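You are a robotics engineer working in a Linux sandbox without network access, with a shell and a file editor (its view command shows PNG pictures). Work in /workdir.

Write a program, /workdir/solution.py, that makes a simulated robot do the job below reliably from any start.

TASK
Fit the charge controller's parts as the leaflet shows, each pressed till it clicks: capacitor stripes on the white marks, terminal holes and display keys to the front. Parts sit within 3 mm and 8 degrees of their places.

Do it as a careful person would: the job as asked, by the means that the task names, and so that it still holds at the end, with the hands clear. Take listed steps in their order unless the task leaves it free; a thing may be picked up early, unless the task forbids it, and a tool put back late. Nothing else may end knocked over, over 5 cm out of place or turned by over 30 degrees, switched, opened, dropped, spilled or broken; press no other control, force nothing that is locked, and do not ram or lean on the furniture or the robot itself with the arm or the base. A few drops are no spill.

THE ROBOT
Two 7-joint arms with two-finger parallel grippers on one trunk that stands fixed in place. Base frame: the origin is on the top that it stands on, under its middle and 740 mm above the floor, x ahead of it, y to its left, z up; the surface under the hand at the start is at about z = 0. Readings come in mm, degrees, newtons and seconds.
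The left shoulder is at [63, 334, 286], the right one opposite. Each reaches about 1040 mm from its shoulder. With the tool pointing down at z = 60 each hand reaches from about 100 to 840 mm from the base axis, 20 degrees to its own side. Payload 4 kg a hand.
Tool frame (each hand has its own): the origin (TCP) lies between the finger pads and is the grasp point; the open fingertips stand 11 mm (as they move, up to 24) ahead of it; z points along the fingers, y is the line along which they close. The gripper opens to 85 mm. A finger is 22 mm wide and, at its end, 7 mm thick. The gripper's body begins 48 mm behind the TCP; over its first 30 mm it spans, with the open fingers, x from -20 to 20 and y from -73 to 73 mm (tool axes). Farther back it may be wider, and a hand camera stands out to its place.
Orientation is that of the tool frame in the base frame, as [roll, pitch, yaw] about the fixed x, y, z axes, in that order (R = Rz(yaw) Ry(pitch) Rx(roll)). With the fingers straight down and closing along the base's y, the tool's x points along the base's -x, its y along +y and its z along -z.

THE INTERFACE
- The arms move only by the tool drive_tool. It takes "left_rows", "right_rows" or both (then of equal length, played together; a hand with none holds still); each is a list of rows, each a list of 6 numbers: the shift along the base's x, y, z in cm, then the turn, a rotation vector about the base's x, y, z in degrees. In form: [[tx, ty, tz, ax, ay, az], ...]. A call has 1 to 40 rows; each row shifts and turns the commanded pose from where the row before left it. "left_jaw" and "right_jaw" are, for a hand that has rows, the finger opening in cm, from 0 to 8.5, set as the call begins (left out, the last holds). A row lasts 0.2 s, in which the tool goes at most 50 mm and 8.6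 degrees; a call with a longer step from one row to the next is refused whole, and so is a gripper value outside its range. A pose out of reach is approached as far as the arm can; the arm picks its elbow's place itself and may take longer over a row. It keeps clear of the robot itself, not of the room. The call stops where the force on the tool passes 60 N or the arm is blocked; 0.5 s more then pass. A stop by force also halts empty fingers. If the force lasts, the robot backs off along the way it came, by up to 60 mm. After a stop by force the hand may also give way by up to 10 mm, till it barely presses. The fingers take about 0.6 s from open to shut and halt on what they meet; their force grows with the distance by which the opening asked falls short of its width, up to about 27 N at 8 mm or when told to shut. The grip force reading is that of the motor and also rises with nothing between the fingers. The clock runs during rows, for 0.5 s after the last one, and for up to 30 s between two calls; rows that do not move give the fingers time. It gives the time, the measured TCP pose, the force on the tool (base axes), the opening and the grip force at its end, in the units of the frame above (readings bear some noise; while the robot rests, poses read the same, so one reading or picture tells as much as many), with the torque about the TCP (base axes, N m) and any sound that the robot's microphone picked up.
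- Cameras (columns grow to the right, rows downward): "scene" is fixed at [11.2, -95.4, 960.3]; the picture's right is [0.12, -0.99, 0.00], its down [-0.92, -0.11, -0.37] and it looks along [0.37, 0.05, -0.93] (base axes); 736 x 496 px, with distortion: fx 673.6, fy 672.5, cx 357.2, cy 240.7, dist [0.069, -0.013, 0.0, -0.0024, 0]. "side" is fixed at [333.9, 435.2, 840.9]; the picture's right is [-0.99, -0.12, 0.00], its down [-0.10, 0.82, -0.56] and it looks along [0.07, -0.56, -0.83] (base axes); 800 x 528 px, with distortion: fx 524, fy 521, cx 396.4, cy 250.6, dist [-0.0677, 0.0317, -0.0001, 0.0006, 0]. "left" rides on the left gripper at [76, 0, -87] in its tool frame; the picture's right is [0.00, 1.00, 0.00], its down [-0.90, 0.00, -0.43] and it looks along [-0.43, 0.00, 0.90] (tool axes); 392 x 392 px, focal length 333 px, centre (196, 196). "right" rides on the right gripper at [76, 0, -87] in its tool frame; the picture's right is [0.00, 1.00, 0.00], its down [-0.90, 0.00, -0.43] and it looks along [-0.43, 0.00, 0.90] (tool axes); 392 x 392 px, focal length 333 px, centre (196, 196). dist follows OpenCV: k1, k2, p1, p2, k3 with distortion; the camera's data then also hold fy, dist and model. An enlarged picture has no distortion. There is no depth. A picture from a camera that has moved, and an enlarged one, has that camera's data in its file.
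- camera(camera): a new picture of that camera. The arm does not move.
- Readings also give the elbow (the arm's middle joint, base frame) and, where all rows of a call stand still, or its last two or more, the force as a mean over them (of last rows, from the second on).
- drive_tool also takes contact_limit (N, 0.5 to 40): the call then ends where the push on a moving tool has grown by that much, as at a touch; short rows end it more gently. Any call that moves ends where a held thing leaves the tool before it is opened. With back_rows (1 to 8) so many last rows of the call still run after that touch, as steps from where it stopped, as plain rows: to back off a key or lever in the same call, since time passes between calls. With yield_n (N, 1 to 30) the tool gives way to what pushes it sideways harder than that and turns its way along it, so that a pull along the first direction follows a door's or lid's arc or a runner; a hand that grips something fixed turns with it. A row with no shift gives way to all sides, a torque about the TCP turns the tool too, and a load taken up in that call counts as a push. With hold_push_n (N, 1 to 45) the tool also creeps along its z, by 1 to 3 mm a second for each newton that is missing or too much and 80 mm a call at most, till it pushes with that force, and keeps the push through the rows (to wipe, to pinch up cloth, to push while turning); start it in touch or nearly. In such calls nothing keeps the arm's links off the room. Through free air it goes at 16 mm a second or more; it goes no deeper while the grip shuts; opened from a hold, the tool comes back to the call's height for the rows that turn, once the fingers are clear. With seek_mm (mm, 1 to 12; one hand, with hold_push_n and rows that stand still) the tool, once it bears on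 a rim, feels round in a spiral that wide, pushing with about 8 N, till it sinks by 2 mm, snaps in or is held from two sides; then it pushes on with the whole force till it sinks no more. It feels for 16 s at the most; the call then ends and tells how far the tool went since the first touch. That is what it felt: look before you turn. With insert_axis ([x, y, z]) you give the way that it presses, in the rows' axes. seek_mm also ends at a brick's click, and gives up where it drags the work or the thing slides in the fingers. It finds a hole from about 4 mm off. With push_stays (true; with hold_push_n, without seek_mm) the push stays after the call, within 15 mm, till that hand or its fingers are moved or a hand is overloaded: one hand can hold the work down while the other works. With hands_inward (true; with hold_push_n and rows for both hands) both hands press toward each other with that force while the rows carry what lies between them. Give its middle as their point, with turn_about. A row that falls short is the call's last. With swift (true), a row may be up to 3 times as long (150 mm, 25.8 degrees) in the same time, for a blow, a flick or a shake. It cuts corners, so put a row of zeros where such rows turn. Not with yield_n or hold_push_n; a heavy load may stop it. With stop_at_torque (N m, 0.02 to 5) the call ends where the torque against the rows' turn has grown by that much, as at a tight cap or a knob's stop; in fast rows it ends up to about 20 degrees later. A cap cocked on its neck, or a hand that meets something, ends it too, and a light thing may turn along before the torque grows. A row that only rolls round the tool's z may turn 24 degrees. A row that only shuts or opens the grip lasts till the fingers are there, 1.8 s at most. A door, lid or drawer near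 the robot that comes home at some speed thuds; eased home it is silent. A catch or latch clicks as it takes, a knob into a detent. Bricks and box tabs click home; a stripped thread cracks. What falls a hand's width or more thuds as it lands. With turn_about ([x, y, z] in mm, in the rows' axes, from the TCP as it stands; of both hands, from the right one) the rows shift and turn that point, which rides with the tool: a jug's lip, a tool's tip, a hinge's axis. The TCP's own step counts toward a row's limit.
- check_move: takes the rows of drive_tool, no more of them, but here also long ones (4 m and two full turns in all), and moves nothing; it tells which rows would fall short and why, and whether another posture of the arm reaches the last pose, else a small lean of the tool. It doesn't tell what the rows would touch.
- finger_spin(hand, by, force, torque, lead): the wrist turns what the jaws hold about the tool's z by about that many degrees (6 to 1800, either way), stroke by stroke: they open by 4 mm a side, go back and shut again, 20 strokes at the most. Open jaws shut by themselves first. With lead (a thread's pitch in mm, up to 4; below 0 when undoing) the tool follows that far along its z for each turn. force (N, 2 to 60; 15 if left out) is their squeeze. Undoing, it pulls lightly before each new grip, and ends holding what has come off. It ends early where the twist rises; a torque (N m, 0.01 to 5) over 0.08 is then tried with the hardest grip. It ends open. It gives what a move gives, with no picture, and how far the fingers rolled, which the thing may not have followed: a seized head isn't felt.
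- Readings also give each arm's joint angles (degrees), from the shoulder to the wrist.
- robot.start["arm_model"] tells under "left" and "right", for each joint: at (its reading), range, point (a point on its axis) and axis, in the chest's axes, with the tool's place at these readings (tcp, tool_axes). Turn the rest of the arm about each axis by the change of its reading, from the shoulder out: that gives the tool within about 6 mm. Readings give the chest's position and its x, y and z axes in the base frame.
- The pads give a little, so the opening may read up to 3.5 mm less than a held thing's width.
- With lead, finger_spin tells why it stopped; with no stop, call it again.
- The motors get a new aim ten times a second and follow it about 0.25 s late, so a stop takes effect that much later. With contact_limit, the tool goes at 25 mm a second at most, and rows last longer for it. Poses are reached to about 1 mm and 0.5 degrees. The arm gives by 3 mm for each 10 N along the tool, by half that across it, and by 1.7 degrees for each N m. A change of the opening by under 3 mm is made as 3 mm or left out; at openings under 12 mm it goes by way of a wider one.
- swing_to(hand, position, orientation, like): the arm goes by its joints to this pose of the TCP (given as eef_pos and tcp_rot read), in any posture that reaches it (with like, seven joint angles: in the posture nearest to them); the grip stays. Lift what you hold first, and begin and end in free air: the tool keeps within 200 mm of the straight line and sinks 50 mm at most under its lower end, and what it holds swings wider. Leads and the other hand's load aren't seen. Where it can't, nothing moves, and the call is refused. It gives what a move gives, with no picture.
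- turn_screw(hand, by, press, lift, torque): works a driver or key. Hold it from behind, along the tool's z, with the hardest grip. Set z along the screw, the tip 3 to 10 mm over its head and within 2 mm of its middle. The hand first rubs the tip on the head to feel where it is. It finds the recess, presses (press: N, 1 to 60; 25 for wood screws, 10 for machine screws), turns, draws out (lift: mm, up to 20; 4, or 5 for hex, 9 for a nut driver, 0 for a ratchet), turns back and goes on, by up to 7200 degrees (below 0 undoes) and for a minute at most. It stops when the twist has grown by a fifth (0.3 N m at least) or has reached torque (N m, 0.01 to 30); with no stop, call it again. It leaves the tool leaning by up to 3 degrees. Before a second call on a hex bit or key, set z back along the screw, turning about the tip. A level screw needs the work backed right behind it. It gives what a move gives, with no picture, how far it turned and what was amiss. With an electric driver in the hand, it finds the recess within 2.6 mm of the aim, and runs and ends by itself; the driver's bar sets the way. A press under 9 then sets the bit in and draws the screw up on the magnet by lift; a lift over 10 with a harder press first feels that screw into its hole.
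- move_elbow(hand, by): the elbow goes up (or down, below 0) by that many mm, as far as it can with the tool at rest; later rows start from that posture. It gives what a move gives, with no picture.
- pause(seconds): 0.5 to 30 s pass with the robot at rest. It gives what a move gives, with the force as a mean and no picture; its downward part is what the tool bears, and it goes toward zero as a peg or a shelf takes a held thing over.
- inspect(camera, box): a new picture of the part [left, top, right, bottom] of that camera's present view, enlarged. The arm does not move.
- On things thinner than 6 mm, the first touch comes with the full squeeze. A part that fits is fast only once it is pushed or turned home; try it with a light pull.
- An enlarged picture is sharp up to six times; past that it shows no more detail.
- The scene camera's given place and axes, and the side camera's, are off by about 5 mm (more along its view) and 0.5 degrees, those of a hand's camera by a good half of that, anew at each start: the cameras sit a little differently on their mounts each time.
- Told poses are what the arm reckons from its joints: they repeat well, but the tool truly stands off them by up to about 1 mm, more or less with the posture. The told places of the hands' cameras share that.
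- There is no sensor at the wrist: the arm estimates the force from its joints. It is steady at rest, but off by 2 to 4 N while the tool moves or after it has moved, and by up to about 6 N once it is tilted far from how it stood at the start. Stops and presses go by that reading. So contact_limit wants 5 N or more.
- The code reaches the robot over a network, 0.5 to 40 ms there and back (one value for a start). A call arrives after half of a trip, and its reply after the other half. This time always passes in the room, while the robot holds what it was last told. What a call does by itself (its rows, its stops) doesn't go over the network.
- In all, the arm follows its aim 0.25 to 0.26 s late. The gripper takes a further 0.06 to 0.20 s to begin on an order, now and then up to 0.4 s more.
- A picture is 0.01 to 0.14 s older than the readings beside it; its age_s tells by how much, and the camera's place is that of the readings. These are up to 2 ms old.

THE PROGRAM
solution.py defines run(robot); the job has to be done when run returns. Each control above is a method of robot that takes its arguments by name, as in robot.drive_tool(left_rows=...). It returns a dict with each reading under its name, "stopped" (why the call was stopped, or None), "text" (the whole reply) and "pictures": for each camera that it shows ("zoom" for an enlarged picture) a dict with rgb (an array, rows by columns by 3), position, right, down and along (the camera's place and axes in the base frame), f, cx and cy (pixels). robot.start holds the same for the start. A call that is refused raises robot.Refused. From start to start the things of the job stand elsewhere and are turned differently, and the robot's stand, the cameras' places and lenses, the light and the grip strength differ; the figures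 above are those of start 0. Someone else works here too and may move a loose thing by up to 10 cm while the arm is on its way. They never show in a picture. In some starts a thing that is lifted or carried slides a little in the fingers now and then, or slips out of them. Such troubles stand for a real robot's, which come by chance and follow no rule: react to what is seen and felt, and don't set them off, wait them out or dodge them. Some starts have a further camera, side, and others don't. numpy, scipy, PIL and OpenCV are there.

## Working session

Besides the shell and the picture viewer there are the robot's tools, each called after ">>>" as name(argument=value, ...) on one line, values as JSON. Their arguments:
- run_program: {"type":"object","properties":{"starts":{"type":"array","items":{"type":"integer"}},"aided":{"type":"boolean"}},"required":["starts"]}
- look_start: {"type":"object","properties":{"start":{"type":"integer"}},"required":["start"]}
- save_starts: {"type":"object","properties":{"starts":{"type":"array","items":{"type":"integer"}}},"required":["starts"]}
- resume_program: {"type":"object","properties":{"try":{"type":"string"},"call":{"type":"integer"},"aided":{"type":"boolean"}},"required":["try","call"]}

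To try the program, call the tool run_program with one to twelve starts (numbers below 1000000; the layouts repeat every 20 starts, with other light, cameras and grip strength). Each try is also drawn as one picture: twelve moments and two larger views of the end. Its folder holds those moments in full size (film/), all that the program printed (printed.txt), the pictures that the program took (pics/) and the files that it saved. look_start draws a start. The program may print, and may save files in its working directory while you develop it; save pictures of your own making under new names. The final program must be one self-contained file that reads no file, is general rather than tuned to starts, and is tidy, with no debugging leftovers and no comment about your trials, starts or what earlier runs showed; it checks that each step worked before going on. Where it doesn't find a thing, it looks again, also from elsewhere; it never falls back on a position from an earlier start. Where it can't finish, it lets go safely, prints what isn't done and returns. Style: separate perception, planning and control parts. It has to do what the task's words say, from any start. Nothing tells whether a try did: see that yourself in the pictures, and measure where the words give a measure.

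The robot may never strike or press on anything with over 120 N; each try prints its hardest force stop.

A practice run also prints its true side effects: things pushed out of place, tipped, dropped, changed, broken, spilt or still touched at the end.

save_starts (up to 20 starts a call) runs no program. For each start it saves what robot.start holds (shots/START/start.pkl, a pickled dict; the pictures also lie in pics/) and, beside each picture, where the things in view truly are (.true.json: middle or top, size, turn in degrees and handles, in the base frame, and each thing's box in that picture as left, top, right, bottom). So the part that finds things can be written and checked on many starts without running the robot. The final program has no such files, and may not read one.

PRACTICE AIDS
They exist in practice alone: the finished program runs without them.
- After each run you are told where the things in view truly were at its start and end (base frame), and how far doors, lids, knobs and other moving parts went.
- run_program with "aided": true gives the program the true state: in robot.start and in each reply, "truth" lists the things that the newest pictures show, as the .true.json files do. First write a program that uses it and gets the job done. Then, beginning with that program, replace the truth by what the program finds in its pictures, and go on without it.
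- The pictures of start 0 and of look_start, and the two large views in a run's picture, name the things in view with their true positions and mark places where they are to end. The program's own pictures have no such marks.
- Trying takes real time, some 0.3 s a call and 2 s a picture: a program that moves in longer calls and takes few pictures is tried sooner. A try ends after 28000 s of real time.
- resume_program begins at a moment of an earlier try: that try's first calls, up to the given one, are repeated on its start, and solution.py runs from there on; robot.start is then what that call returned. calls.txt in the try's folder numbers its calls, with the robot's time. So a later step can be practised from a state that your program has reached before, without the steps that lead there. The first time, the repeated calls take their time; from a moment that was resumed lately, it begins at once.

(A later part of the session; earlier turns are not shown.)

```bash
cd /workdir && ls -la . src runs && wc -l src/*.py dbg.py dev.py && cat src/00_head.py src/10_geometry.py src/20_models.py
```

```text
.:
total 192
drwxr-xr-x  7 agent agent  4096 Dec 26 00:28 .
drwxr-xr-x 22 root  root   4096 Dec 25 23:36 ..
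-rw-r--r--  1 agent agent 26399 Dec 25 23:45 V.pkl
-rw-r--r--  1 agent agent  1141 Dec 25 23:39 an1.py
-rw-r--r--  1 agent agent  1954 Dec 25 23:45 ba.py
-rw-r--r--  1 agent agent  1040 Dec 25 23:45 ba2.py
-rw-r--r--  1 agent agent  3000 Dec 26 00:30 dbg.py
-rw-r--r--  1 agent agent  2416 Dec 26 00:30 dev.py
-rw-r--r--  1 agent agent  2001 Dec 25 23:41 exlib.py
-rw-r--r--  1 agent agent  4298 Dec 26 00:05 exp1.py
-rw-r--r--  1 agent agent  1153 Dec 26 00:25 exp2.py
drwxr-xr-x  2 agent agent  4096 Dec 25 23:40 pics
drwxr-xr-x 14 agent agent  4096 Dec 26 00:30 runs
drwxr-xr-x 22 agent agent  4096 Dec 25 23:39 shots
-rw-r--r--  1 agent agent 63433 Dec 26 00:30 solution.py
drwxr-xr-x  2 agent agent  4096 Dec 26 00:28 src
drwxr-xr-x  3 agent agent  4096 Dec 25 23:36 start0
-rw-r--r--  1 agent agent  2161 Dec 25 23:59 t1.py
-rw-r--r--  1 agent agent   803 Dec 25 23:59 t2.py
-rw-r--r--  1 agent agent  1264 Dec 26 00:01 t3.py
-rw-r--r--  1 agent agent   643 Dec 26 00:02 t4.py
-rw-r--r--  1 agent agent   886 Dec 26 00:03 t5.py
-rw-r--r--  1 agent agent   462 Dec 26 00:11 t6.py
-rw-r--r--  1 agent agent  1500 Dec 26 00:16 t7.py
-rw-r--r--  1 agent agent  1026 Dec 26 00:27 t8.py
-rw-r--r--  1 agent agent  1406 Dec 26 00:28 t9.py

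runs:
total 56
drwxr-xr-x 14 agent agent 4096 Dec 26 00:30 .
drwxr-xr-x  7 agent agent 4096 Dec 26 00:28 ..
drwxr-xr-x  3 agent agent 4096 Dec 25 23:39 002_start3
drwxr-xr-x  4 agent agent 4096 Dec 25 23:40 003_start0
drwxr-xr-x  4 agent agent 4096 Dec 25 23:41 004_start0
drwxr-xr-x  4 agent agent 4096 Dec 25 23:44 005_start0
drwxr-xr-x  4 agent agent 4096 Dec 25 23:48 006_start0
drwxr-xr-x  4 agent agent 4096 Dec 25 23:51 007_start0
drwxr-xr-x  4 agent agent 4096 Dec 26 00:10 008_start0
drwxr-xr-x  4 agent agent 4096 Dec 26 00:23 009_start1
drwxr-xr-x  4 agent agent 4096 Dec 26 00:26 010_start0
drwxr-xr-x  4 agent agent 4096 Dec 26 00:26 010_start16
drwxr-xr-x  4 agent agent 4096 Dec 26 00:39 011_start1
drwxr-xr-x  4 agent agent 4096 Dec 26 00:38 011_start17

src:
total 96
drwxr-xr-x 2 agent agent 4096 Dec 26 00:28 .
drwxr-xr-x 7 agent agent 4096 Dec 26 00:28 ..
-rw-r--r-- 1 agent agent  575 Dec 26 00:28 00_head.py
-rw-r--r-- 1 agent agent 9931 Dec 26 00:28 10_geometry.py
-rw-r--r-- 1 agent agent 8636 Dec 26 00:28 20_models.py
-rw-r--r-- 1 agent agent 2556 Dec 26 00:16 30_perception.py
-rw-r--r-- 1 agent agent 7643 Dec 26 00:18 31_edges.py
-rw-r--r-- 1 agent agent 3230 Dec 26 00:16 32_search.py
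-rw-r--r-- 1 agent agent 1165 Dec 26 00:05 33_calib.py
-rw-r--r-- 1 agent agent 3236 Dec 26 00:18 34_bench.py
-rw-r--r-- 1 agent agent 1814 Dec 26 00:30 40_plan.py
-rw-r--r-- 1 agent agent 4123 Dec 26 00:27 41_kin.py
-rw-r--r-- 1 agent agent 5449 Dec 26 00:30 42_grasp.py
-rw-r--r-- 1 agent agent 4908 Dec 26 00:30 50_arm.py
-rw-r--r-- 1 agent agent 7167 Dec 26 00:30 60_job.py
   16 src/00_head.py
  246 src/10_geometry.py
  192 src/20_models.py
   58 src/30_perception.py
  138 src/31_edges.py
   64 src/32_search.py
   23 src/33_calib.py
   74 src/34_bench.py
   45 src/40_plan.py
   76 src/41_kin.py
  115 src/42_grasp.py
  107 src/50_arm.py
  160 src/60_job.py
   48 dbg.py
   39 dev.py
 1401 total
"""Fits the parts of a charge controller onto its board, in the leaflet's order.

The file has five parts: geometry, the models of the things, perception,
planning and control. Lengths are in mm, angles in degrees, forces in N.
A pose is a 4 x 4 matrix that maps a thing's own frame into the base frame.
"""
from dataclasses import dataclass, replace
from functools import lru_cache
from itertools import product

import cv2
import numpy as np
from scipy.ndimage import gaussian_filter1d
from scipy.optimize import least_squares
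from scipy.spatial.transform import Rotation


# ==========================================================================
# Geometry
# ==========================================================================

UP = np.array([0.0, 0.0, 1.0])


def shift(x=0.0, y=0.0, z=0.0):
    pose = np.eye(4)
    pose[:3, 3] = x, y, z
    return pose


def turn(x=0.0, y=0.0, z=0.0):
    """The pose that turns by the rotation vector (x, y, z)."""
    pose = np.eye(4)
    pose[:3, :3] = cv2.Rodrigues(np.radians([x, y, z], dtype=float))[0]
    return pose


def nudge(step):
    """The pose for six numbers: a shift and a rotation vector."""
    return shift(*step[:3]) @ turn(*step[3:])


def inverse(pose):
    back = np.eye(4)
    back[:3, :3] = pose[:3, :3].T
    back[:3, 3] = -pose[:3, :3].T @ pose[:3, 3]
    return back


def carry(pose, points):
    return np.asarray(points, float) @ pose[:3, :3].T + pose[:3, 3]


def rotation_vector(matrix):
    return Rotation.from_matrix(matrix[:3, :3]).as_rotvec(degrees=True)


def offset(start, end):
    """The six numbers that nudge `start` into `end`, in the axes of `start`."""
    between = inverse(start) @ end
    return np.r_[between[:3, 3], rotation_vector(between)]


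def dot(a, b):
    return np.einsum("...i,...i->...", a, b)


def length(vectors):
    return np.sqrt(dot(vectors, vectors))


def unit(vectors):
    return vectors / np.maximum(length(vectors), 1e-9)[..., None]


def heading(pose):
    """The direction of the pose's x axis, seen from above."""
    return float(np.degrees(np.arctan2(pose[1, 0], pose[0, 0])))


def lean(pose):
    """The angle between the pose's z axis and the vertical."""
    return float(np.degrees(np.arccos(np.clip(pose[2, 2], -1, 1))))


def wrapped(angle, period=360.0):
    return (angle + period / 2) % period - period / 2


@dataclass
class Solid:
    """A box, or a cylinder round its z axis. A very thin one is a print; a stroke is a print's outline alone."""
    pose: np.ndarray
    half: np.ndarray
    colour: tuple
    round: bool = False
    bevel: float = 0.0
    weight: float = 1.0
    stroke: bool = False

    def corners(self):
        """Points whose hull is the solid."""
        angles = np.radians(np.arange(0, 360, 22.5) if self.round else (45, 135, 225, 315))
        rim = np.c_[np.cos(angles), np.sin(angles)] * (1.0 if self.round else 2 ** 0.5)
        return carry(self.pose, [self.half * (x, y, z) for x, y in rim for z in (-1, 1)])


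PRINT = 0.02


def box(middle, size, colour, bevel=0.0, weight=1.0, turned=(0, 0, 0)):
    return Solid(shift(*middle) @ turn(*turned), np.array(size) / 2, colour, False, bevel, weight)


def block(x, y, bottom, top, width, depth, colour, bevel=0.0, weight=1.0):
    return box((x, y, (bottom + top) / 2), (width, depth, top - bottom), colour, bevel, weight)


def post(x, y, bottom, top, diameter, colour, bevel=0.0, weight=1.0):
    half = np.array([diameter, diameter, top - bottom]) / 2
    return Solid(shift(x, y, (bottom + top) / 2), half, colour, True, bevel, weight)


def patch(x, y, z, width, depth, colour, weight=1.0):
    return block(x, y, z, z + PRINT, width, depth, colour, 0.0, weight)


def spot(x, y, z, diameter, colour, weight=1.0):
    return post(x, y, z, z + PRINT, diameter, colour, 0.0, weight)


def stroke(solid):
    solid.stroke = True
    return solid


def edge_samples(solid, spacing):
    """Points on a solid's edges: rows of point, tangent and the two faces' normals."""
    core = np.maximum(solid.half - solid.bevel, 0.0)
    flat = solid.half[2] < PRINT
    ends = (1,) if flat else (1, -1)
    axes, rows = np.eye(3), []

    def along(half):
        count = max(int(round(2 * half / spacing)), 1)
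        return ((np.arange(count) + 0.5) / count * 2 - 1)[:, None] * max(half - 0.3, 0.0)

    if solid.round:
        count = max(int(2 * np.pi * solid.half[0] / spacing), 12)
        angle = (np.arange(count) + 0.5) * 2 * np.pi / count
        radial = np.c_[np.cos(angle), np.sin(angle), np.zeros(count)]
        for end in ends:
            rows.append((radial * core[0] + end * core[2] * UP, np.cross(UP, radial), end * UP, radial))
        if solid.half[2] > 1:
            for sense in (1, -1):
                rows.append((along(core[2]) * UP, sense * UP, np.zeros(3), np.zeros(3)))
    else:
        for run, first, second in ((0, 2, 1), (1, 2, 0), (2, 0, 1)):
            if run == 2 and solid.half[2] < 1:
                continue
            for one in (ends if first == 2 else (1, -1)):
                for other in (1, -1):
                    corner = one * core[first] * axes[first] + other * core[second] * axes[second]
                    rows.append((corner + along(core[run]) * axes[run], axes[run],
                                 one * axes[first], other * axes[second]))
    samples = np.concatenate([np.stack(np.broadcast_arrays(*row), axis=1) for row in rows])
    samples = samples @ solid.pose[:3, :3].T
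    samples[:, 0] += solid.pose[:3, 3]
    return samples


class Shape:
    """A rigid thing made of solids."""

    def __init__(self, solids, spacing=1.0):
        self.solids = solids
        self.poses = np.array([s.pose for s in solids])
        self.halves = np.array([s.half for s in solids])
        self.rounds = np.array([s.round for s in solids])
        self.bevels = np.array([s.bevel for s in solids])
        self.strokes = np.array([s.stroke for s in solids])
        self.colours = np.array([s.colour for s in solids], float)
        self.hulls = [s.corners() for s in solids if s.half[2] > PRINT]
        self.corners = np.concatenate(self.hulls)
        edged = [i for i, s in enumerate(solids) if s.weight > 0]
        samples = [edge_samples(solids[i], spacing) for i in edged]
        self.edges = np.concatenate(samples + [np.zeros((0, 4, 3))])
        self.owners = np.repeat(edged, [len(s) for s in samples]).astype(int)
        self.weights = np.array([s.weight for s in solids])[self.owners]

    def outline(self, eye):
        """The edges that face an eye, all in the shape's frame.

        Gives points, tangents, the samples' numbers, and which of them lie
        between two faces in view.
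        """
        point, tangent, first, second = np.moveaxis(self.edges, 1, 0)
        sight = unit(eye - point)
        across = unit(np.cross(tangent, sight))
        flank = ~first.any(axis=1)
        faces = (dot(first, sight) > 0.02).astype(int) + (dot(second, sight) > 0.02)
        flat = self.halves[self.owners, 2] < PRINT
        bevel = self.bevels[self.owners]
        outward = np.where(flat[:, None], second, first + second)
        away = across * np.where(flank | (dot(across, outward) > 0), 1, -1)[:, None]
        reach = np.where(flank, self.halves[self.owners, 0], bevel)
        bulge = np.where((faces == 2)[:, None], unit(first + second), away)
        seen = np.where(flat, dot(first, sight) > 0.15, flank | (faces > 0))
        index = np.flatnonzero(seen)
        crease = (faces == 2) & ~flat
        return (point + bulge * reach[:, None])[index], tangent[index], index, crease[index]


class Scene:
    """Shapes at their poses, to cast rays at."""

    def __init__(self, placed):
        filled = ~np.concatenate([shape.strokes for shape, _ in placed])
        self.poses = np.concatenate([pose @ shape.poses for shape, pose in placed])[filled]
        self.halves, self.rounds, self.bevels, self.colours = (
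            np.concatenate([getattr(shape, name) for shape, _ in placed])[filled]
            for name in ("halves", "rounds", "bevels", "colours"))
        self.things = np.repeat(np.arange(len(placed)), [len(shape.solids) for shape, _ in placed])[filled]

    def cast(self, eyes, rays, shrink=0.0):
        """For each ray: the distance to the first hit, the solid's number (or -1), the normal."""
        eyes = np.broadcast_to(eyes, rays.shape)
        middles = self.poses[:, :3, 3]
        ahead = rays @ middles.T - dot(eyes, rays)[:, None]
        apart = dot(middles, middles) - 2 * eyes @ middles.T + dot(eyes, eyes)[:, None]
        ray, solid = np.nonzero(apart - ahead ** 2 < dot(self.halves, self.halves) + 0.01)
        axes = self.poses[solid, :3, :3]
        origin = np.einsum("nij,ni->nj", axes, eyes[ray] - middles[solid])
        way = np.einsum("nij,ni->nj", axes, rays[ray])
        way[np.abs(way) < 1e-9] = 1e-9
        half = np.maximum(self.halves[solid] - shrink * self.bevels[solid, None], PRINT / 2)
        slack = half / np.abs(way)
        enter, leave = -origin / way - slack, -origin / way + slack
        curved = self.rounds[solid]
        a, b = dot(way[curved, :2], way[curved, :2]), dot(origin[curved, :2], way[curved, :2])
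        room = b ** 2 - a * (dot(origin[curved, :2], origin[curved, :2]) - half[curved, 0] ** 2)
        width = np.where(room > 0, np.sqrt(np.abs(room)), -1.0) / a
        enter[curved, :2], leave[curved, :2] = (-b / a - width)[:, None], (-b / a + width)[:, None]
        depth = enter.max(axis=1)
        hits = np.flatnonzero((depth < leave.min(axis=1)) & (depth > 0))
        hits = hits[np.argsort(-depth[hits])]
        face = enter[hits].argmax(axis=1)
        normal = -np.sign(way[hits]) * np.eye(3)[face]
        side = curved[hits] & (face < 2)
        normal[side] = unit((origin[hits] + depth[hits, None] * way[hits])[side] * (1, 1, 0))
        distance, number, normals = np.full(len(rays), np.inf), np.full(len(rays), -1), np.zeros(rays.shape)
        distance[ray[hits]], number[ray[hits]] = depth[hits], solid[hits]
        normals[ray[hits]] = np.einsum("nij,nj->ni", axes[hits], normal)
        return distance, number, normals

    def paint(self, eyes, rays):
        """The colour that each ray meets, roughly shaded, and the shape's number (or -1)."""
        _, number, normal = self.cast(eyes, rays, shrink=0.25)
        colour = self.colours[number] * (0.62 + 0.38 * normal[:, 2:])
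        colour[number < 0] = TABLE
        return colour, np.where(number < 0, -1, self.things[number])


# ==========================================================================
# Models. The board's and the trays' frames have x to the right, y to the
# back and z up, with the origin in the top face. A part's frame has the same
# axes when it is fitted, with the origin under the middle of its body.
# ==========================================================================

TABLE, FOAM, STEEL = (20, 85, 82), (135, 136, 140), (150, 155, 155)
LACQUER, WHITE, GOLD, BLACK = (35, 115, 72), (195, 200, 198), (175, 155, 80), (28, 28, 30)
RED, YELLOW, ORANGE = (175, 35, 35), (195, 165, 20), (195, 98, 28)
GREEN, GREY, BLUE, NAVY = (62, 150, 62), (115, 120, 128), (42, 88, 172), (36, 42, 105)
COPPER, SCREEN = (170, 115, 35), (135, 160, 105)

BOARD_HEIGHT = 30.0
TRAY_HEIGHT = 12.0


def board_solids():
    solids = [block(-1, 0, -4, -PRINT, 196, 120, LACQUER, weight=0.3)]
    for side in (1, -1):
        solids += [block(-1 + side * 97.5, 0, -30, 11, 7, 127, STEEL, 0.5, 0.0),
                   block(-1 + side * 107, 0, -30, -27, 40, 127, STEEL, 0.5, 0.0)]
    for x, y, width, depth in ((27, 40, 25.8, 19.8), (69, 40, 25.8, 19.8), (-71, 0, 30.7, 14.7),
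                               (-29, 0, 30.7, 14.7), (13, 0, 27.7, 15.8), (65, 0, 45.7, 29.8)):
        solids.append(stroke(patch(x, y, 0, width, depth, WHITE)))
    solids.append(stroke(spot(60, -42, 0, 15.9, WHITE)))
    for x in (-77, -46, -15):
        solids.append(stroke(spot(x, 40, 0, 19.5, WHITE)))
        for angle in range(-45, 46, 15):
            middle = carry(shift(x, 40, 0.06) @ turn(z=angle), (-7.3, 0, 0))
            solids.append(box(middle, (10.6, 3.6, PRINT), WHITE, weight=0.0, turned=(0, 0, angle)))
    holes = [(x + d, 40) for x in (-77, -46, -15) for d in (-5, 5)]
    holes += [(x + d, 0) for x in (-71, -29) for d in (-11, 5, 11)]
    holes += [(5, 0), (21, 0), (56.2, -42), (63.8, -42)]
    for x, y in holes:
        solids += [stroke(spot(x, y, 0.09, 4.25, GOLD)), spot(x, y, 0.09, 5.2, GOLD, 0.0), spot(x, y, 0.12, 3.15, BLACK, 0.0)]
    for x, colour in ((-79, GREEN), (-52, GREY), (-25, BLUE)):
        solids += [block(x, -42, 0, 10, 23, 13, colour, 0.5, 0.3),
                   patch(x, -42, 10, 17.2, 6.8, tuple(0.45 * np.array(colour)), 0.0)]
    for x, colour in ((7, RED), (35, YELLOW)):
        solids += [patch(x, -42, 0, 25.8, 20, colour), block(x, -42, 0, 10, 23, 9, BLACK, 0.5, 0.3)]
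    solids.append(block(65, 0, 0, 8, 24, 5.8, BLACK, 0.4, 0.3))
    solids += [post(65 + x, y, 0, 8, 4, WHITE, 0.0, 0.3) for x in (-18, 18) for y in (-10.5, 10.5)]
    solids += [block(84, -42, 0, 7, 12, 12, STEEL, 0.3, 0.3), post(84, -42, 7, 19.5, 6, STEEL, 0.7, 0.0)]
    for x in (27, 69):
        solids += [block(x, 40, 0, 10, 10, 4.5, BLACK, 0.3, 0.3), block(x, 40, 10, 16, 10, 2.5, STEEL, 0.5, 0.0)]
    return solids


def pins(places, length=4.0):
    return [post(x, 0, -length, 0, 2.0, STEEL, 0.0, 0.0) for x in places]


def fuse_solids(colour):
    blades = [block(x, 0, -6, 0, 5, 1.2, STEEL, 0.0, 0.0) for x in (-4.6, 4.6)]
    return [block(0, 0, 0, 13, 19, 5, colour, 0.5), patch(0, 0, 13, 6, 3.5, tuple(0.6 * np.array(colour)), 0.0)] + blades


def terminal_solids(colour):
    solids = [block(0, 0, 0, 13.6, 20, 13, colour, 0.6), block(0, 0, -7, 0, 16.6, 6.2, colour, 0.5, 0.3)]
    for x in (-5, 5):
        solids += [post(x, 1.2, 13.6, 14.0, 4.8, STEEL, 0.0, 0.3),
                   box((x, -6.5, 6), (6, 6, PRINT), BLACK, turned=(90, 0, 0))]
    return solids


def relay_solids():
    return [block(0, 0, 0, 22, 29, 12.7, ORANGE, 0.6), patch(-10.5, 0, 22, 5, 9, BLACK)] + pins((-11, 5, 11))


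def capacitor_solids():
    solids = [post(0, 0, 0, 30, 18, NAVY, 1.0), spot(0, 0, 30, 13.8, WHITE)]
    for angle in (-24, 0, 24):
        middle = carry(turn(z=angle), (-7.75, 0, 15.1))
        solids.append(box(middle, (2.6, 3.7, 29.9), WHITE, 0.2, 1.0, (0, 0, angle)))
    return solids + pins((-5, 5))


def buzzer_solids():
    return [post(0, 0, 0, 10, 14, BLACK, 0.5), spot(0, 0, 10, 3, GOLD, 2.0)] + pins((-3.8, 3.8))


def knob_solids():
    return [post(0, 0, 0, 15, 16.6, STEEL, 1.2, 0.5), spot(0, 0, 15, 14.8, STEEL)]


def heat_sink_solids():
    fins = [block(3.8 * i, 0, 0, 26, 1.3, 18, BLACK) for i in range(-3, 4)]
    return fins + [block(0, 0, 0, 26, 16, 9, BLACK), block(0, 0, 0, 26, 23, 2, BLACK)]


def choke_solids():
    solids = [block(0, 0, 0, 3, 26, 14, BLACK, 0.4)]
    for angle in range(0, 360, 20):
        ring = shift(z=16) @ turn(y=angle) @ shift(x=8.7)
        solids.append(Solid(ring, np.array([4.4, 4.4, 2.3]), COPPER, True, 0.0, 0.15))
    return solids + pins((-8, 8))


def display_solids():
    solids = [block(0, 0, 0, 1.6, 44, 28, BLUE), block(0, 3.5, 1.6, 9, 40, 19, BLACK, 0.4),
              patch(0, 3.5, 9, 36.4, 15.4, SCREEN), block(0, 0, -6, 0, 18, 1.5, BLACK, 0.0, 0.0)]
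    return solids + [post(x, -10, 1.6, 5.5, 4.5, WHITE) for x in (-12, 0, 12)]


BOARD = Shape(board_solids(), spacing=1.5)
TRAY = Shape([block(0, 0, -TRAY_HEIGHT, 0, 148, 148, FOAM, 1.5)], spacing=4.0)


@dataclass(eq=False)
class Kind:
    """A kind of part.

    size: of its body, where fingers can grip it. lead: how far it travels into
    its seat. tips: the fingertips' height over the body's underside when it
    stands. period: the smallest turn after which it fits again.
    """
    name: str
    shape: Shape
    size: tuple
    lead: float
    tips: float
    period: float

    @property
    def round(self):
        return self.shape.solids[0].round

    def middle(self, pose):
        return carry(pose, (0, 0, self.size[2] / 2))

    def turns(self, pose):
        """The poses that are as good as this one."""
        return [pose @ turn(z=angle) for angle in np.arange(0, 360, self.period)]


RED_FUSE = Kind("red fuse", Shape(fuse_solids(RED), 0.7), (19, 5, 13), 6, 3, 180)
YELLOW_FUSE = Kind("yellow fuse", Shape(fuse_solids(YELLOW), 0.7), (19, 5, 13), 6, 3, 180)
BUZZER = Kind("buzzer", Shape(buzzer_solids(), 0.7), (14, 14, 10), 4, 2, 180)
DISPLAY = Kind("display module", Shape(display_solids()), (40, 28, 9), 6, 3.5, 360)
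GREEN_BLOCK = Kind("green terminal block", Shape(terminal_solids(GREEN)), (20, 13, 14), 7, 3, 360)
GREY_BLOCK = Kind("grey terminal block", Shape(terminal_solids(GREY)), (20, 13, 14), 7, 3, 360)
BLUE_BLOCK = Kind("blue terminal block", Shape(terminal_solids(BLUE)), (20, 13, 14), 7, 3, 360)
KNOB = Kind("menu knob", Shape(knob_solids(), 0.7), (17, 17, 15), 9, 3, 180)
RELAY = Kind("relay", Shape(relay_solids()), (29, 12.7, 22), 4, 5, 360)
CHOKE = Kind("ring choke", Shape(choke_solids()), (26, 9, 29), 4, 6, 180)
HEAT_SINK = Kind("heat sink", Shape(heat_sink_solids(), 1.5), (24, 18, 26), 16, 11, 180)
CAPACITOR = Kind("capacitor", Shape(capacitor_solids()), (18, 18, 30), 4, 10, 360)

# The leaflet's steps in their order: each part with its seat on the board.
LEAFLET = (
    (RED_FUSE, (7, -42, 10)), (YELLOW_FUSE, (35, -42, 10)),
    (BUZZER, (60, -42, 0)),
    (DISPLAY, (65, 0, 8)),
    (GREEN_BLOCK, (-79, -42, 10)), (GREY_BLOCK, (-52, -42, 10)), (BLUE_BLOCK, (-25, -42, 10)),
    (KNOB, (84, -42, 10.4)),
    (RELAY, (-71, 0, 0)), (RELAY, (-29, 0, 0)),
    (CHOKE, (13, 0, 0)),
    (HEAT_SINK, (27, 40, 0)), (HEAT_SINK, (69, 40, 0)),
    (CAPACITOR, (-77, 40, 0)), (CAPACITOR, (-46, 40, 0)), (CAPACITOR, (-15, 40, 0)),
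)

# The kit's two trays: each part with its slot and the way it is packed.
PACKING = (
    ((CAPACITOR, -50, 55, 0), (CAPACITOR, 0, 55, 180),
     (RELAY, -50, 0, 0), (GREY_BLOCK, 0, 0, 0), (RELAY, 50, 0, 180),
     (BLUE_BLOCK, -50, -55, 0), (YELLOW_FUSE, 0, -55, 0), (GREEN_BLOCK, 50, -55, 180)),
    ((CAPACITOR, -50, 55, 0), (HEAT_SINK, 0, 55, 0), (HEAT_SINK, 50, 55, 0),
     (CHOKE, -50, 0, 0), (DISPLAY, 50, 0, 0),
     (BUZZER, -50, -55, 0), (RED_FUSE, 0, -55, 0), (KNOB, 50, -55, 0)),
)


CAMERA_MOUNT = shift(76, 0, -87) @ turn(y=-25.45) @ turn(z=90)


def fingertip(opening):
    """How far the fingertips stand ahead of the TCP."""
    link = 57.15
    return 24.3 - link + np.sqrt(link ** 2 - (opening / 2 - 5.7) ** 2)


def gripper_shape(opening):
    """The fingers in the tool's frame."""
    tip, solids = fingertip(opening), []
    for side in (1, -1):
        solids += [block(0, side * (opening / 2 + 0.6), tip - 37.5, tip - 3, 22, 1.6, BLACK, weight=0.0),
                   block(0, side * (opening / 2 + 4.2), tip - 37.5, tip - 3, 22, 5.6, (100, 102, 102), weight=0.0),
                   block(0, side * (opening / 2 + 10.5), tip - 37.5, tip - 6, 18, 7, BLACK, weight=0.0),
                   block(0, side * (opening / 2 + 21), -70, tip - 34, 39, 39, BLACK, weight=0.0)]
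    return Shape(solids)
```

```bash
cd /workdir && cat src/30_perception.py src/31_edges.py src/32_search.py
```

```text
# ==========================================================================
# Perception
# ==========================================================================

class View:
    """A picture with its camera's pose and lens."""

    def __init__(self, picture, correction=np.eye(4)):
        self.rgb = np.asarray(picture["rgb"], np.float32)
        axes = np.array([picture["right"], picture["down"], picture["along"]], float).T
        self.told = shift(*picture["position"])
        self.told[:3, :3] = Rotation.from_matrix(axes).as_matrix()
        self.pose = self.told @ correction
        self.focal = np.array([picture["f"], picture.get("fy", picture["f"])], float)
        self.centre = np.array([picture["cx"], picture["cy"]], float) - 0.5
        self.dist = np.array(picture.get("dist", np.zeros(5)), float)
        self.size = np.array(self.rgb.shape[1::-1])

    @property
    def eye(self):
        return self.pose[:3, 3]

    @property
    def tool(self):
        """For a hand's camera: the tool's pose as the picture was taken."""
        return self.told @ inverse(CAMERA_MOUNT)

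    def scale(self, pose):
        """Pixels to the mm at a pose."""
        return self.focal[0] / np.linalg.norm(pose[:3, 3] - self.eye)

    def project(self, points):
        local = (np.asarray(points, float) - self.eye) @ self.pose[:3, :3]
        flat = local[..., :2] / np.maximum(local[..., 2:], 1.0)
        if self.dist.any():
            k1, k2, p1, p2, k3 = self.dist
            x, y = np.moveaxis(flat, -1, 0)
            r2 = np.minimum(x * x + y * y, 1.0)
            gain = 1 + r2 * (k1 + r2 * (k2 + r2 * k3))
            flat = np.stack([x * gain + 2 * p1 * x * y + p2 * (r2 + 2 * x * x),
                             y * gain + p1 * (r2 + 2 * y * y) + 2 * p2 * x * y], axis=-1)
        return flat * self.focal + self.centre

    def rays(self, pixels):
        flat = (np.asarray(pixels, float) - self.centre) / self.focal
        if self.dist.any():
            flat = cv2.undistortPoints(flat.reshape(-1, 1, 2), np.eye(3), self.dist).reshape(flat.shape)
        return unit(np.concatenate([flat, np.ones_like(flat[..., :1])], axis=-1)) @ self.pose[:3, :3].T

    def inside(self, pixels, margin=0.0):
        return ((pixels >= margin) & (pixels <= self.size - 1 - margin)).all(axis=-1)

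    def sample(self, pixels):
        """The colours at a two-dimensional array of pixels."""
        return cv2.remap(self.rgb, pixels.astype(np.float32), None, cv2.INTER_LINEAR,
                         borderMode=cv2.BORDER_REPLICATE)


OPPONENT = np.array([[0.29, 0.29, 0.29], [0.71, -0.71, 0.0], [0.41, 0.41, -0.82]]).T


class Outline:
    """The edges of a shape that a picture should show, with the change of colour across each."""

    def __init__(self, view, shape, pose, scene):
        points, tangents, index, crease = shape.outline(carry(inverse(pose), view.eye))
        world = carry(pose, points)
        keep = np.flatnonzero(view.inside(view.project(world), 4))
        depth = np.linalg.norm(world[keep] - view.eye, axis=1)
        keep = keep[scene.cast(view.eye, unit(world[keep] - view.eye), shrink=0.5)[0] > depth - 0.5]
        self.view, self.scale = view, view.scale(pose)
        self.points, self.pixels = points[keep], view.project(world[keep])
        self.runs = unit(view.project(carry(pose, self.points + 0.1 * tangents[keep])) - self.pixels)
        self.normals = self.runs[:, ::-1] * (1, -1)

        gap = max(0.3 * self.scale, 0.6)
        sides = np.concatenate([self.pixels - gap * self.normals, self.pixels + gap * self.normals])
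        colours, things = scene.paint(view.eye, view.rays(sides))
        before, behind = np.split(colours, 2)
        border = np.not_equal(*np.split(things, 2))
        owners = shape.owners[index[keep]]
        own = shape.colours[owners]
        self.strokes = shape.strokes[owners]
        alone = np.minimum(length(before - own), length(behind - own)) > 40
        line = 0.5 * (own - LACQUER) * (alone | (shape.halves[owners, 0] < 3))[:, None]
        contrast = np.where(self.strokes[:, None], line, behind - before) @ OPPONENT
        strength = length(contrast)
        self.sense = unit(contrast) * (length(contrast * (0.4, 1, 1)) > 22)[:, None]
        self.faint = np.clip(0.15 * strength, 4, 10)
        notable = np.clip(strength / 25, border * (before + behind).min(axis=1) / 500, 1)
        self.expected = shape.weights[index[keep]] * np.where(crease[keep], 0.3, 1.0) * notable

    def response(self, slopes):
        """How strongly the slopes of colour (points, trials, channels) speak for each edge."""
        size = length(slopes)
        agree = np.maximum(dot(slopes, self.sense[:, None]), 0)
        return np.where(self.sense.any(axis=1)[:, None], agree ** 2 / np.maximum(size, 1e-3), size)

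    def trace(self, reach):
        """Finds each edge in the picture, within `reach` mm of where it should be."""
        self.found, self.weights = self.pixels, self.expected
        if not len(self.points):
            return self
        width = max(reach * self.scale, 1.5)
        step = max(0.5, width / 24)
        sharp, soft = max(0.7, step) / step, max(0.3 * self.scale, 0.7, step) / step
        margin = int(2.5 * soft) + 1
        steps = np.arange(-int(width / step) - margin - 1, int(width / step) + margin + 2) * step
        line = self.pixels[:, None] + steps[:, None] * self.normals[:, None]
        profile = sum(self.view.sample(line + s * 0.3 * self.scale * self.runs[:, None]) for s in (-1, 0, 1))
        profile = (profile - profile.mean(axis=1, keepdims=True)) / 3 @ OPPONENT
        slopes = np.where(self.strokes[:, None, None], -3 * soft ** 2 * gaussian_filter1d(profile, soft, 1, order=2),
                          2.5 * sharp * gaussian_filter1d(profile, sharp, 1, order=1))
        score, steps = self.response(slopes[:, margin:-margin]), steps[margin:-margin]
        peak = (score[:, 1:-1] >= score[:, :-2]) & (score[:, 1:-1] > score[:, 2:])
        rating = peak * score[:, 1:-1] * np.exp(-0.5 * (steps[1:-1] / width) ** 2)
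        best, row = rating.argmax(axis=1) + 1, np.arange(len(score))
        low, top, high = (score[row, best + d] for d in (-1, 0, 1))
        fine = np.clip(0.5 * (low - high) / np.minimum(low - 2 * top + high, -1e-6), -0.5, 0.5)
        self.found = self.pixels + (steps[best] + fine * step)[:, None] * self.normals
        self.weights = self.expected * rating.any(axis=1) * np.clip((top - 1.5) / self.faint, 0, 1)
        return self

    def misses(self, pose):
        """How far, in pixels, each point lies off its traced edge with the shape at that pose."""
        return dot(self.view.project(carry(pose, self.points)) - self.found, self.normals)

    def rate(self, poses, blur):
        """For each of many poses near its own: the weight of the outline that falls on fitting edges."""
        if not len(self.points):
            return np.zeros(len(poses))
        sigma = max(blur * self.scale, 0.7)
        smooth = cv2.GaussianBlur((self.view.rgb @ OPPONENT).astype(np.float32), (0, 0), sigma)
        world = np.einsum("kij,nj->nki", poses[:, :3, :3], self.points) + poses[:, :3, 3]
        pixels = self.view.project(world).astype(np.float32)
        right, down = (cv2.remap(cv2.Sobel(smooth, -1, *order, scale=2.5 * sigma / 8), pixels, None, cv2.INTER_LINEAR)
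                       for order in ((1, 0), (0, 1)))
        across, along = (right * way[:, :1, None] + down * way[:, 1:, None] for way in (self.normals, self.runs))
        response = np.maximum(self.response(across) - length(along), 0)
        return self.expected @ (response / (response + self.faint[:, None]))


def trials(*ranges):
    """Poses for all combinations of the values given for three shifts and three turns."""
    steps = np.array(np.meshgrid(*ranges), float).reshape(6, -1).T
    poses = np.tile(np.eye(4), (len(steps), 1, 1))
    poses[:, :3, :3], poses[:, :3, 3] = Rotation.from_rotvec(steps[:, 3:], degrees=True).as_matrix(), steps[:, :3]
    return poses


def span(reach, step):
    return np.arange(-round(reach / step), round(reach / step) + 1) * step


def best_trial(views, shape, pose, poses, others, blur=0.4):
    """Of many poses near `pose`, the one at which the shape's outline best falls on the pictures' edges."""
    scene = Scene([(shape, pose), *others])
    return poses[sum(Outline(view, shape, pose, scene).rate(poses, blur) for view in views).argmax()]


@dataclass
class Fit:
    """A fitted pose; how much of the expected outline bears it out, and how much was in view."""
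    pose: np.ndarray
    support: float
    extent: float
    outlines: list


def fit_pose(views, shape, guess, spread, others=(), reaches=(1.0, 0.5), prior=None):
    """Moves a shape from `guess` till its edges lie on those of the pictures.

    `spread` is how far it may be from `prior` in its own axes (three shifts,
    three turns); `others` are the shapes round it, with their poses.
    """
    pose, prior = guess, guess if prior is None else prior
    stiffness = np.diag(1 / np.maximum(spread, 1e-3) ** 2)
    for reach in reaches:
        scene = Scene([(shape, pose), *others])
        outlines = [Outline(view, shape, pose, scene).trace(reach) for view in views]
        for cut in (1.2, 0.8, 0.6):
            matrix, pull = stiffness.copy(), stiffness @ offset(pose, prior)
            for outline in outlines:
                miss = outline.misses(pose)
                slopes = np.stack([outline.misses(pose @ nudge(0.01 * e)) - miss for e in np.eye(6)], 1) / 0.01
                trust = np.maximum(1 - (miss / max(cut * reach * outline.scale, 1.2)) ** 2, 0) ** 2
                weight = outline.weights * trust / max(1.0, 0.25 * outline.scale) ** 2
                matrix += slopes.T @ (weight[:, None] * slopes)
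                pull -= slopes.T @ (weight * miss)
            pose = pose @ nudge(np.linalg.solve(matrix, pull))
    extent = sum(outline.expected.sum() for outline in outlines)
    borne = sum(outline.weights[np.abs(outline.misses(pose)) < max(0.35 * outline.scale, 0.8)].sum()
                for outline in outlines)
    return Fit(pose, borne / max(extent, 1e-6), extent, outlines)


def level_grid(middle, radius, cell):
    """The points of a level square round `middle`: rows run along y, columns along x."""
    steps = np.arange(-int(radius / cell), int(radius / cell) + 1) * cell
    x, y = np.meshgrid(steps, steps)
    return np.stack([x, y, np.zeros_like(x)], axis=-1) + middle


def flattened(view, grid, cell):
    """The picture as it falls on a level grid; what it doesn't show is taken as table."""
    pixels = view.project(grid)
    blur = 0.4 * cell * view.focal[0] / np.linalg.norm(grid.mean(axis=(0, 1)) - view.eye)
    colours = cv2.remap(cv2.GaussianBlur(view.rgb, (0, 0), max(blur, 0.3)), pixels.astype(np.float32), None,
                        cv2.INTER_LINEAR)
    colours[~view.inside(pixels)] = TABLE
    return colours


def likeness(colours):
    """Colours in the form in which they are compared: brightness counts less than hue."""
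    return cv2.GaussianBlur((np.sqrt(colours) * 12 @ OPPONENT).astype(np.float32), (0, 0), 0.7)


def search(view, placed, middle, radius, headings, cell, margin=8.0):
    """Finds the level pose, within `radius` of `middle`, at which a group of shapes looks most like the picture.

    Gives the correlation and the pose.
    """
    middle = np.asarray(middle, float)
    size = max(np.abs(carry(pose, shape.edges[:, 0])[:, :2]).max() for shape, pose in placed) * 1.42 + margin
    window, area = level_grid(middle, size, cell), level_grid(middle, int(size / cell) * cell + radius, cell)
    picture = likeness(flattened(view, area, cell))
    rays = unit(window - view.eye).reshape(-1, 3)
    rim = cv2.getStructuringElement(cv2.MORPH_ELLIPSE, (2 * int(margin / cell) + 1,) * 2)
    best = -1.0, shift(*middle)
    for angle in headings:
        pose = shift(*middle) @ turn(z=angle)
        colours, number = Scene([(shape, pose @ at) for shape, at in placed]).paint(view.eye, rays)
        mask = cv2.dilate((number >= 0).reshape(window.shape[:2]).astype(np.uint8), rim)
        scores = correlation(picture, likeness(colours.reshape(window.shape)), mask)
        row, column = np.unravel_index(scores.argmax(), scores.shape)
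        if scores[row, column] > best[0]:
            half = len(window) // 2
            best = float(scores[row, column]), shift(*area[row + half, column + half]) @ turn(z=angle)
    return best


def correlation(picture, template, mask):
    """The normalised correlation of a masked template; flat regions score low."""
    mask = mask.astype(np.float32)
    count = mask.sum()
    template = (template - (template * mask[..., None]).sum(axis=(0, 1)) / count) * mask[..., None]
    power = float((template ** 2).sum())
    spread = cv2.matchTemplate((picture ** 2).sum(axis=2), mask, cv2.TM_CCORR)
    for channel in cv2.split(picture):
        spread -= cv2.matchTemplate(channel, mask, cv2.TM_CCORR) ** 2 / count
    return cv2.matchTemplate(picture, template, cv2.TM_CCORR) / np.sqrt(power * np.maximum(spread, 0.25 * power))


def locate(view, placed, middle, radius, headings):
    """A coarse search for a large thing, then a finer one."""
    _, pose = search(view, placed, middle, radius, headings, 4.0, 12.0)
    return search(view, placed, pose[:3, 3], 8.0, heading(pose) + np.arange(-6, 6.1, 1.5), 2.0)
```

```bash
cd /workdir && cat src/33_calib.py src/34_bench.py src/40_plan.py
```

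```text
def calibrate(views, board):
    """Finds how a hand's camera truly sits on its mount, from pictures of the board in several postures.

    Gives the camera's correction, the board's pose and the least support of any picture.
    """
    fits = []
    for view in views:
        _, guess = search(view, [(BOARD, np.eye(4))], board[:3, 3], 20.0, heading(board) + np.arange(-3, 3.1, 1.5), 1.5)
        fits.append(fit_pose([view], BOARD, guess, (8, 8, 8, 1, 1, 2), reaches=(3.0, 2.0, 1.0, 0.5)))
    start = shift(*fits[0].pose[:2, 3], BOARD_HEIGHT) @ turn(z=heading(fits[0].pose))

    def misfit(values):
        correction, pose = nudge(values[:6]), start @ nudge(values[6:])
        rows = [values / (3, 3, 5, 0.3, 0.3, 0.3, 20, 20, 0.7, 0.05, 0.05, 5)]
        for view, fit in zip(views, fits):
            seen = view.told @ correction @ inverse(view.pose) @ fit.pose
            rows.append(offset(pose, seen) / (0.25, 0.25, 0.25, 0.12, 0.12, 0.05))
        return np.concatenate(rows)

    values = least_squares(misfit, np.zeros(12), loss="soft_l1", f_scale=2.0).x
    return nudge(values[:6]), start @ nudge(values[6:]), min(fit.support for fit in fits)


@dataclass(eq=False)
class Tray:
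    side: str
    pose: np.ndarray = None


@dataclass(eq=False)
class Part:
    """A part, with the slot that it came in. It is packed, astray, held or fitted."""
    kind: Kind
    tray: Tray
    slot: np.ndarray
    state: str = "packed"
    pose: np.ndarray = None


class Bench:
    """What is known of the board, the trays and the parts."""

    def __init__(self):
        self.board = None
        self.trays = [Tray("left"), Tray("right")]
        self.parts = [Part(kind, tray, shift(x, y) @ turn(z=angle))
                      for tray, slots in zip(self.trays, PACKING) for kind, x, y, angle in slots]

    def packed(self, tray):
        return [part for part in self.parts if part.tray is tray and part.state == "packed"]

    def contents(self, tray):
        """A tray and the parts still in it, in the tray's frame."""
        return [(TRAY, np.eye(4))] + [(part.kind.shape, part.slot) for part in self.packed(tray)]

    def place_tray(self, tray, pose):
        tray.pose = pose
        for part in self.packed(tray):
            part.pose = pose @ part.slot

    def things(self, *but):
        """Each shape on the bench with its pose, leaving out some."""
        placed = [] if BOARD in but else [(BOARD, self.board)]
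        placed += [(TRAY, tray.pose) for tray in self.trays if tray not in but and tray.pose is not None]
        return placed + [(part.kind.shape, part.pose) for part in self.parts
                         if part not in but and part.pose is not None]


def find_tray(view, contents, middle, radius, headings):
    """A tray's pose in a hand's picture, from its rim and the parts in it."""
    _, guess = locate(view, contents, middle, radius, headings)
    whole = Shape([replace(solid, pose=pose @ solid.pose) for shape, pose in contents for solid in shape.solids], 2.0)
    guess = best_trial([view], whole, guess, guess @ trials(span(4, 1), span(4, 1), 0, 0, 0, span(2, 1)), [], 0.7)
    return fit_pose([view], whole, guess, (3, 3, 1, 0.05, 0.05, 2), reaches=(2.0, 1.0, 0.7))


def find_upright(views, kind, guess, others, reach):
    """A part that stands upright within `reach` of `guess`."""
    swivel = 0.5 if kind.round else 3.0
    near = guess @ trials(span(reach, 0.8), span(reach, 0.8), 0, 0, 0, span(swivel, 3))
    start = best_trial(views[-1:], kind.shape, guess, near, others)
    return fit_pose(views, kind.shape, start, (3, 3, 0.3 * len(views) ** 2, 0.01, 0.01, swivel), others)


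def find_held(view, kind, held, others):
    """A part between the fingers. It is taken to be where it was (`held`, in the tool's frame) unless it slid."""
    expected = view.tool @ held
    loose = np.abs(held[:3, :3].T) @ np.array([[1, 0.3, 1], [0.3, 1, 0.3]]).T
    spread = (loose * (0.5, 0.7)).T.ravel()
    still = fit_pose([view], kind.shape, expected, spread, others)
    pivot = shift(*kind.middle(held))
    slides = view.tool @ pivot @ trials(span(7, 0.7), 0, span(7, 0.7), 0, span(20, 2.5), 0) @ inverse(pivot) @ held
    start = best_trial([view], kind.shape, expected, slides, others)
    slid = fit_pose([view], kind.shape, start, (loose ** 2 * (3, 5)).T.ravel(), others)
    return slid if slid.support > still.support + 0.08 else still


# ==========================================================================
# Planning
# ==========================================================================

def tool_pose(position, angle, pitch=0.0):
    """Fingers down, the tool's x (the camera's side) towards `angle`; at a pitch of 25 the camera looks straight down."""
    return shift(*position) @ turn(z=angle) @ turn(x=180) @ turn(y=pitch)


def looking_at(point, distance, angle, pitch=0.0):
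    """The tool's pose at which its camera has `point` in the middle of the picture."""
    camera = tool_pose((0, 0, 0), angle, pitch) @ CAMERA_MOUNT
    return tool_pose(np.asarray(point) - carry(camera, (0, 0, distance)), angle, pitch)


def path(start, end, step):
    """Poses along the straight way from one to the other."""
    way = offset(start, end)
    count = int(np.ceil(max(length(way[:3]) / step, length(way[3:]) / 8.0, 1)))
    return [start @ nudge(way * part / count) for part in range(1, count + 1)]


def raised(pose, height):
    """The pose, lifted to that height if it is lower."""
    return shift(z=max(height - pose[2, 3], 0.0)) @ pose


REST = {"left": tool_pose((300, 320, 220), 270), "right": tool_pose((300, -350, 220), 270)}
CALIBRATION_LOOKS = ((260, 270, 25), (210, 270, -5), (240, 360, 10), (210, 450, 0), (260, 450, 25))
TRAVEL_HEIGHT = 115.0


def squeezed(kind, held):
    """A part's pose in the tool's frame once the pads have centred it and laid it flat."""
    middle = kind.middle(held)
    nearest = held[1, :3].copy()
    if kind.round:
        nearest[2] = 0.0
    else:
        nearest[np.abs(nearest) < np.abs(nearest).max()] = 0.0
    swing = np.degrees(np.cross(held[:3, :3] @ unit(nearest), (0, 1, 0)))
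    centred = shift(*middle * (1, 0, 1)) @ turn(*swing) @ shift(*-middle) @ held
    return centred
```

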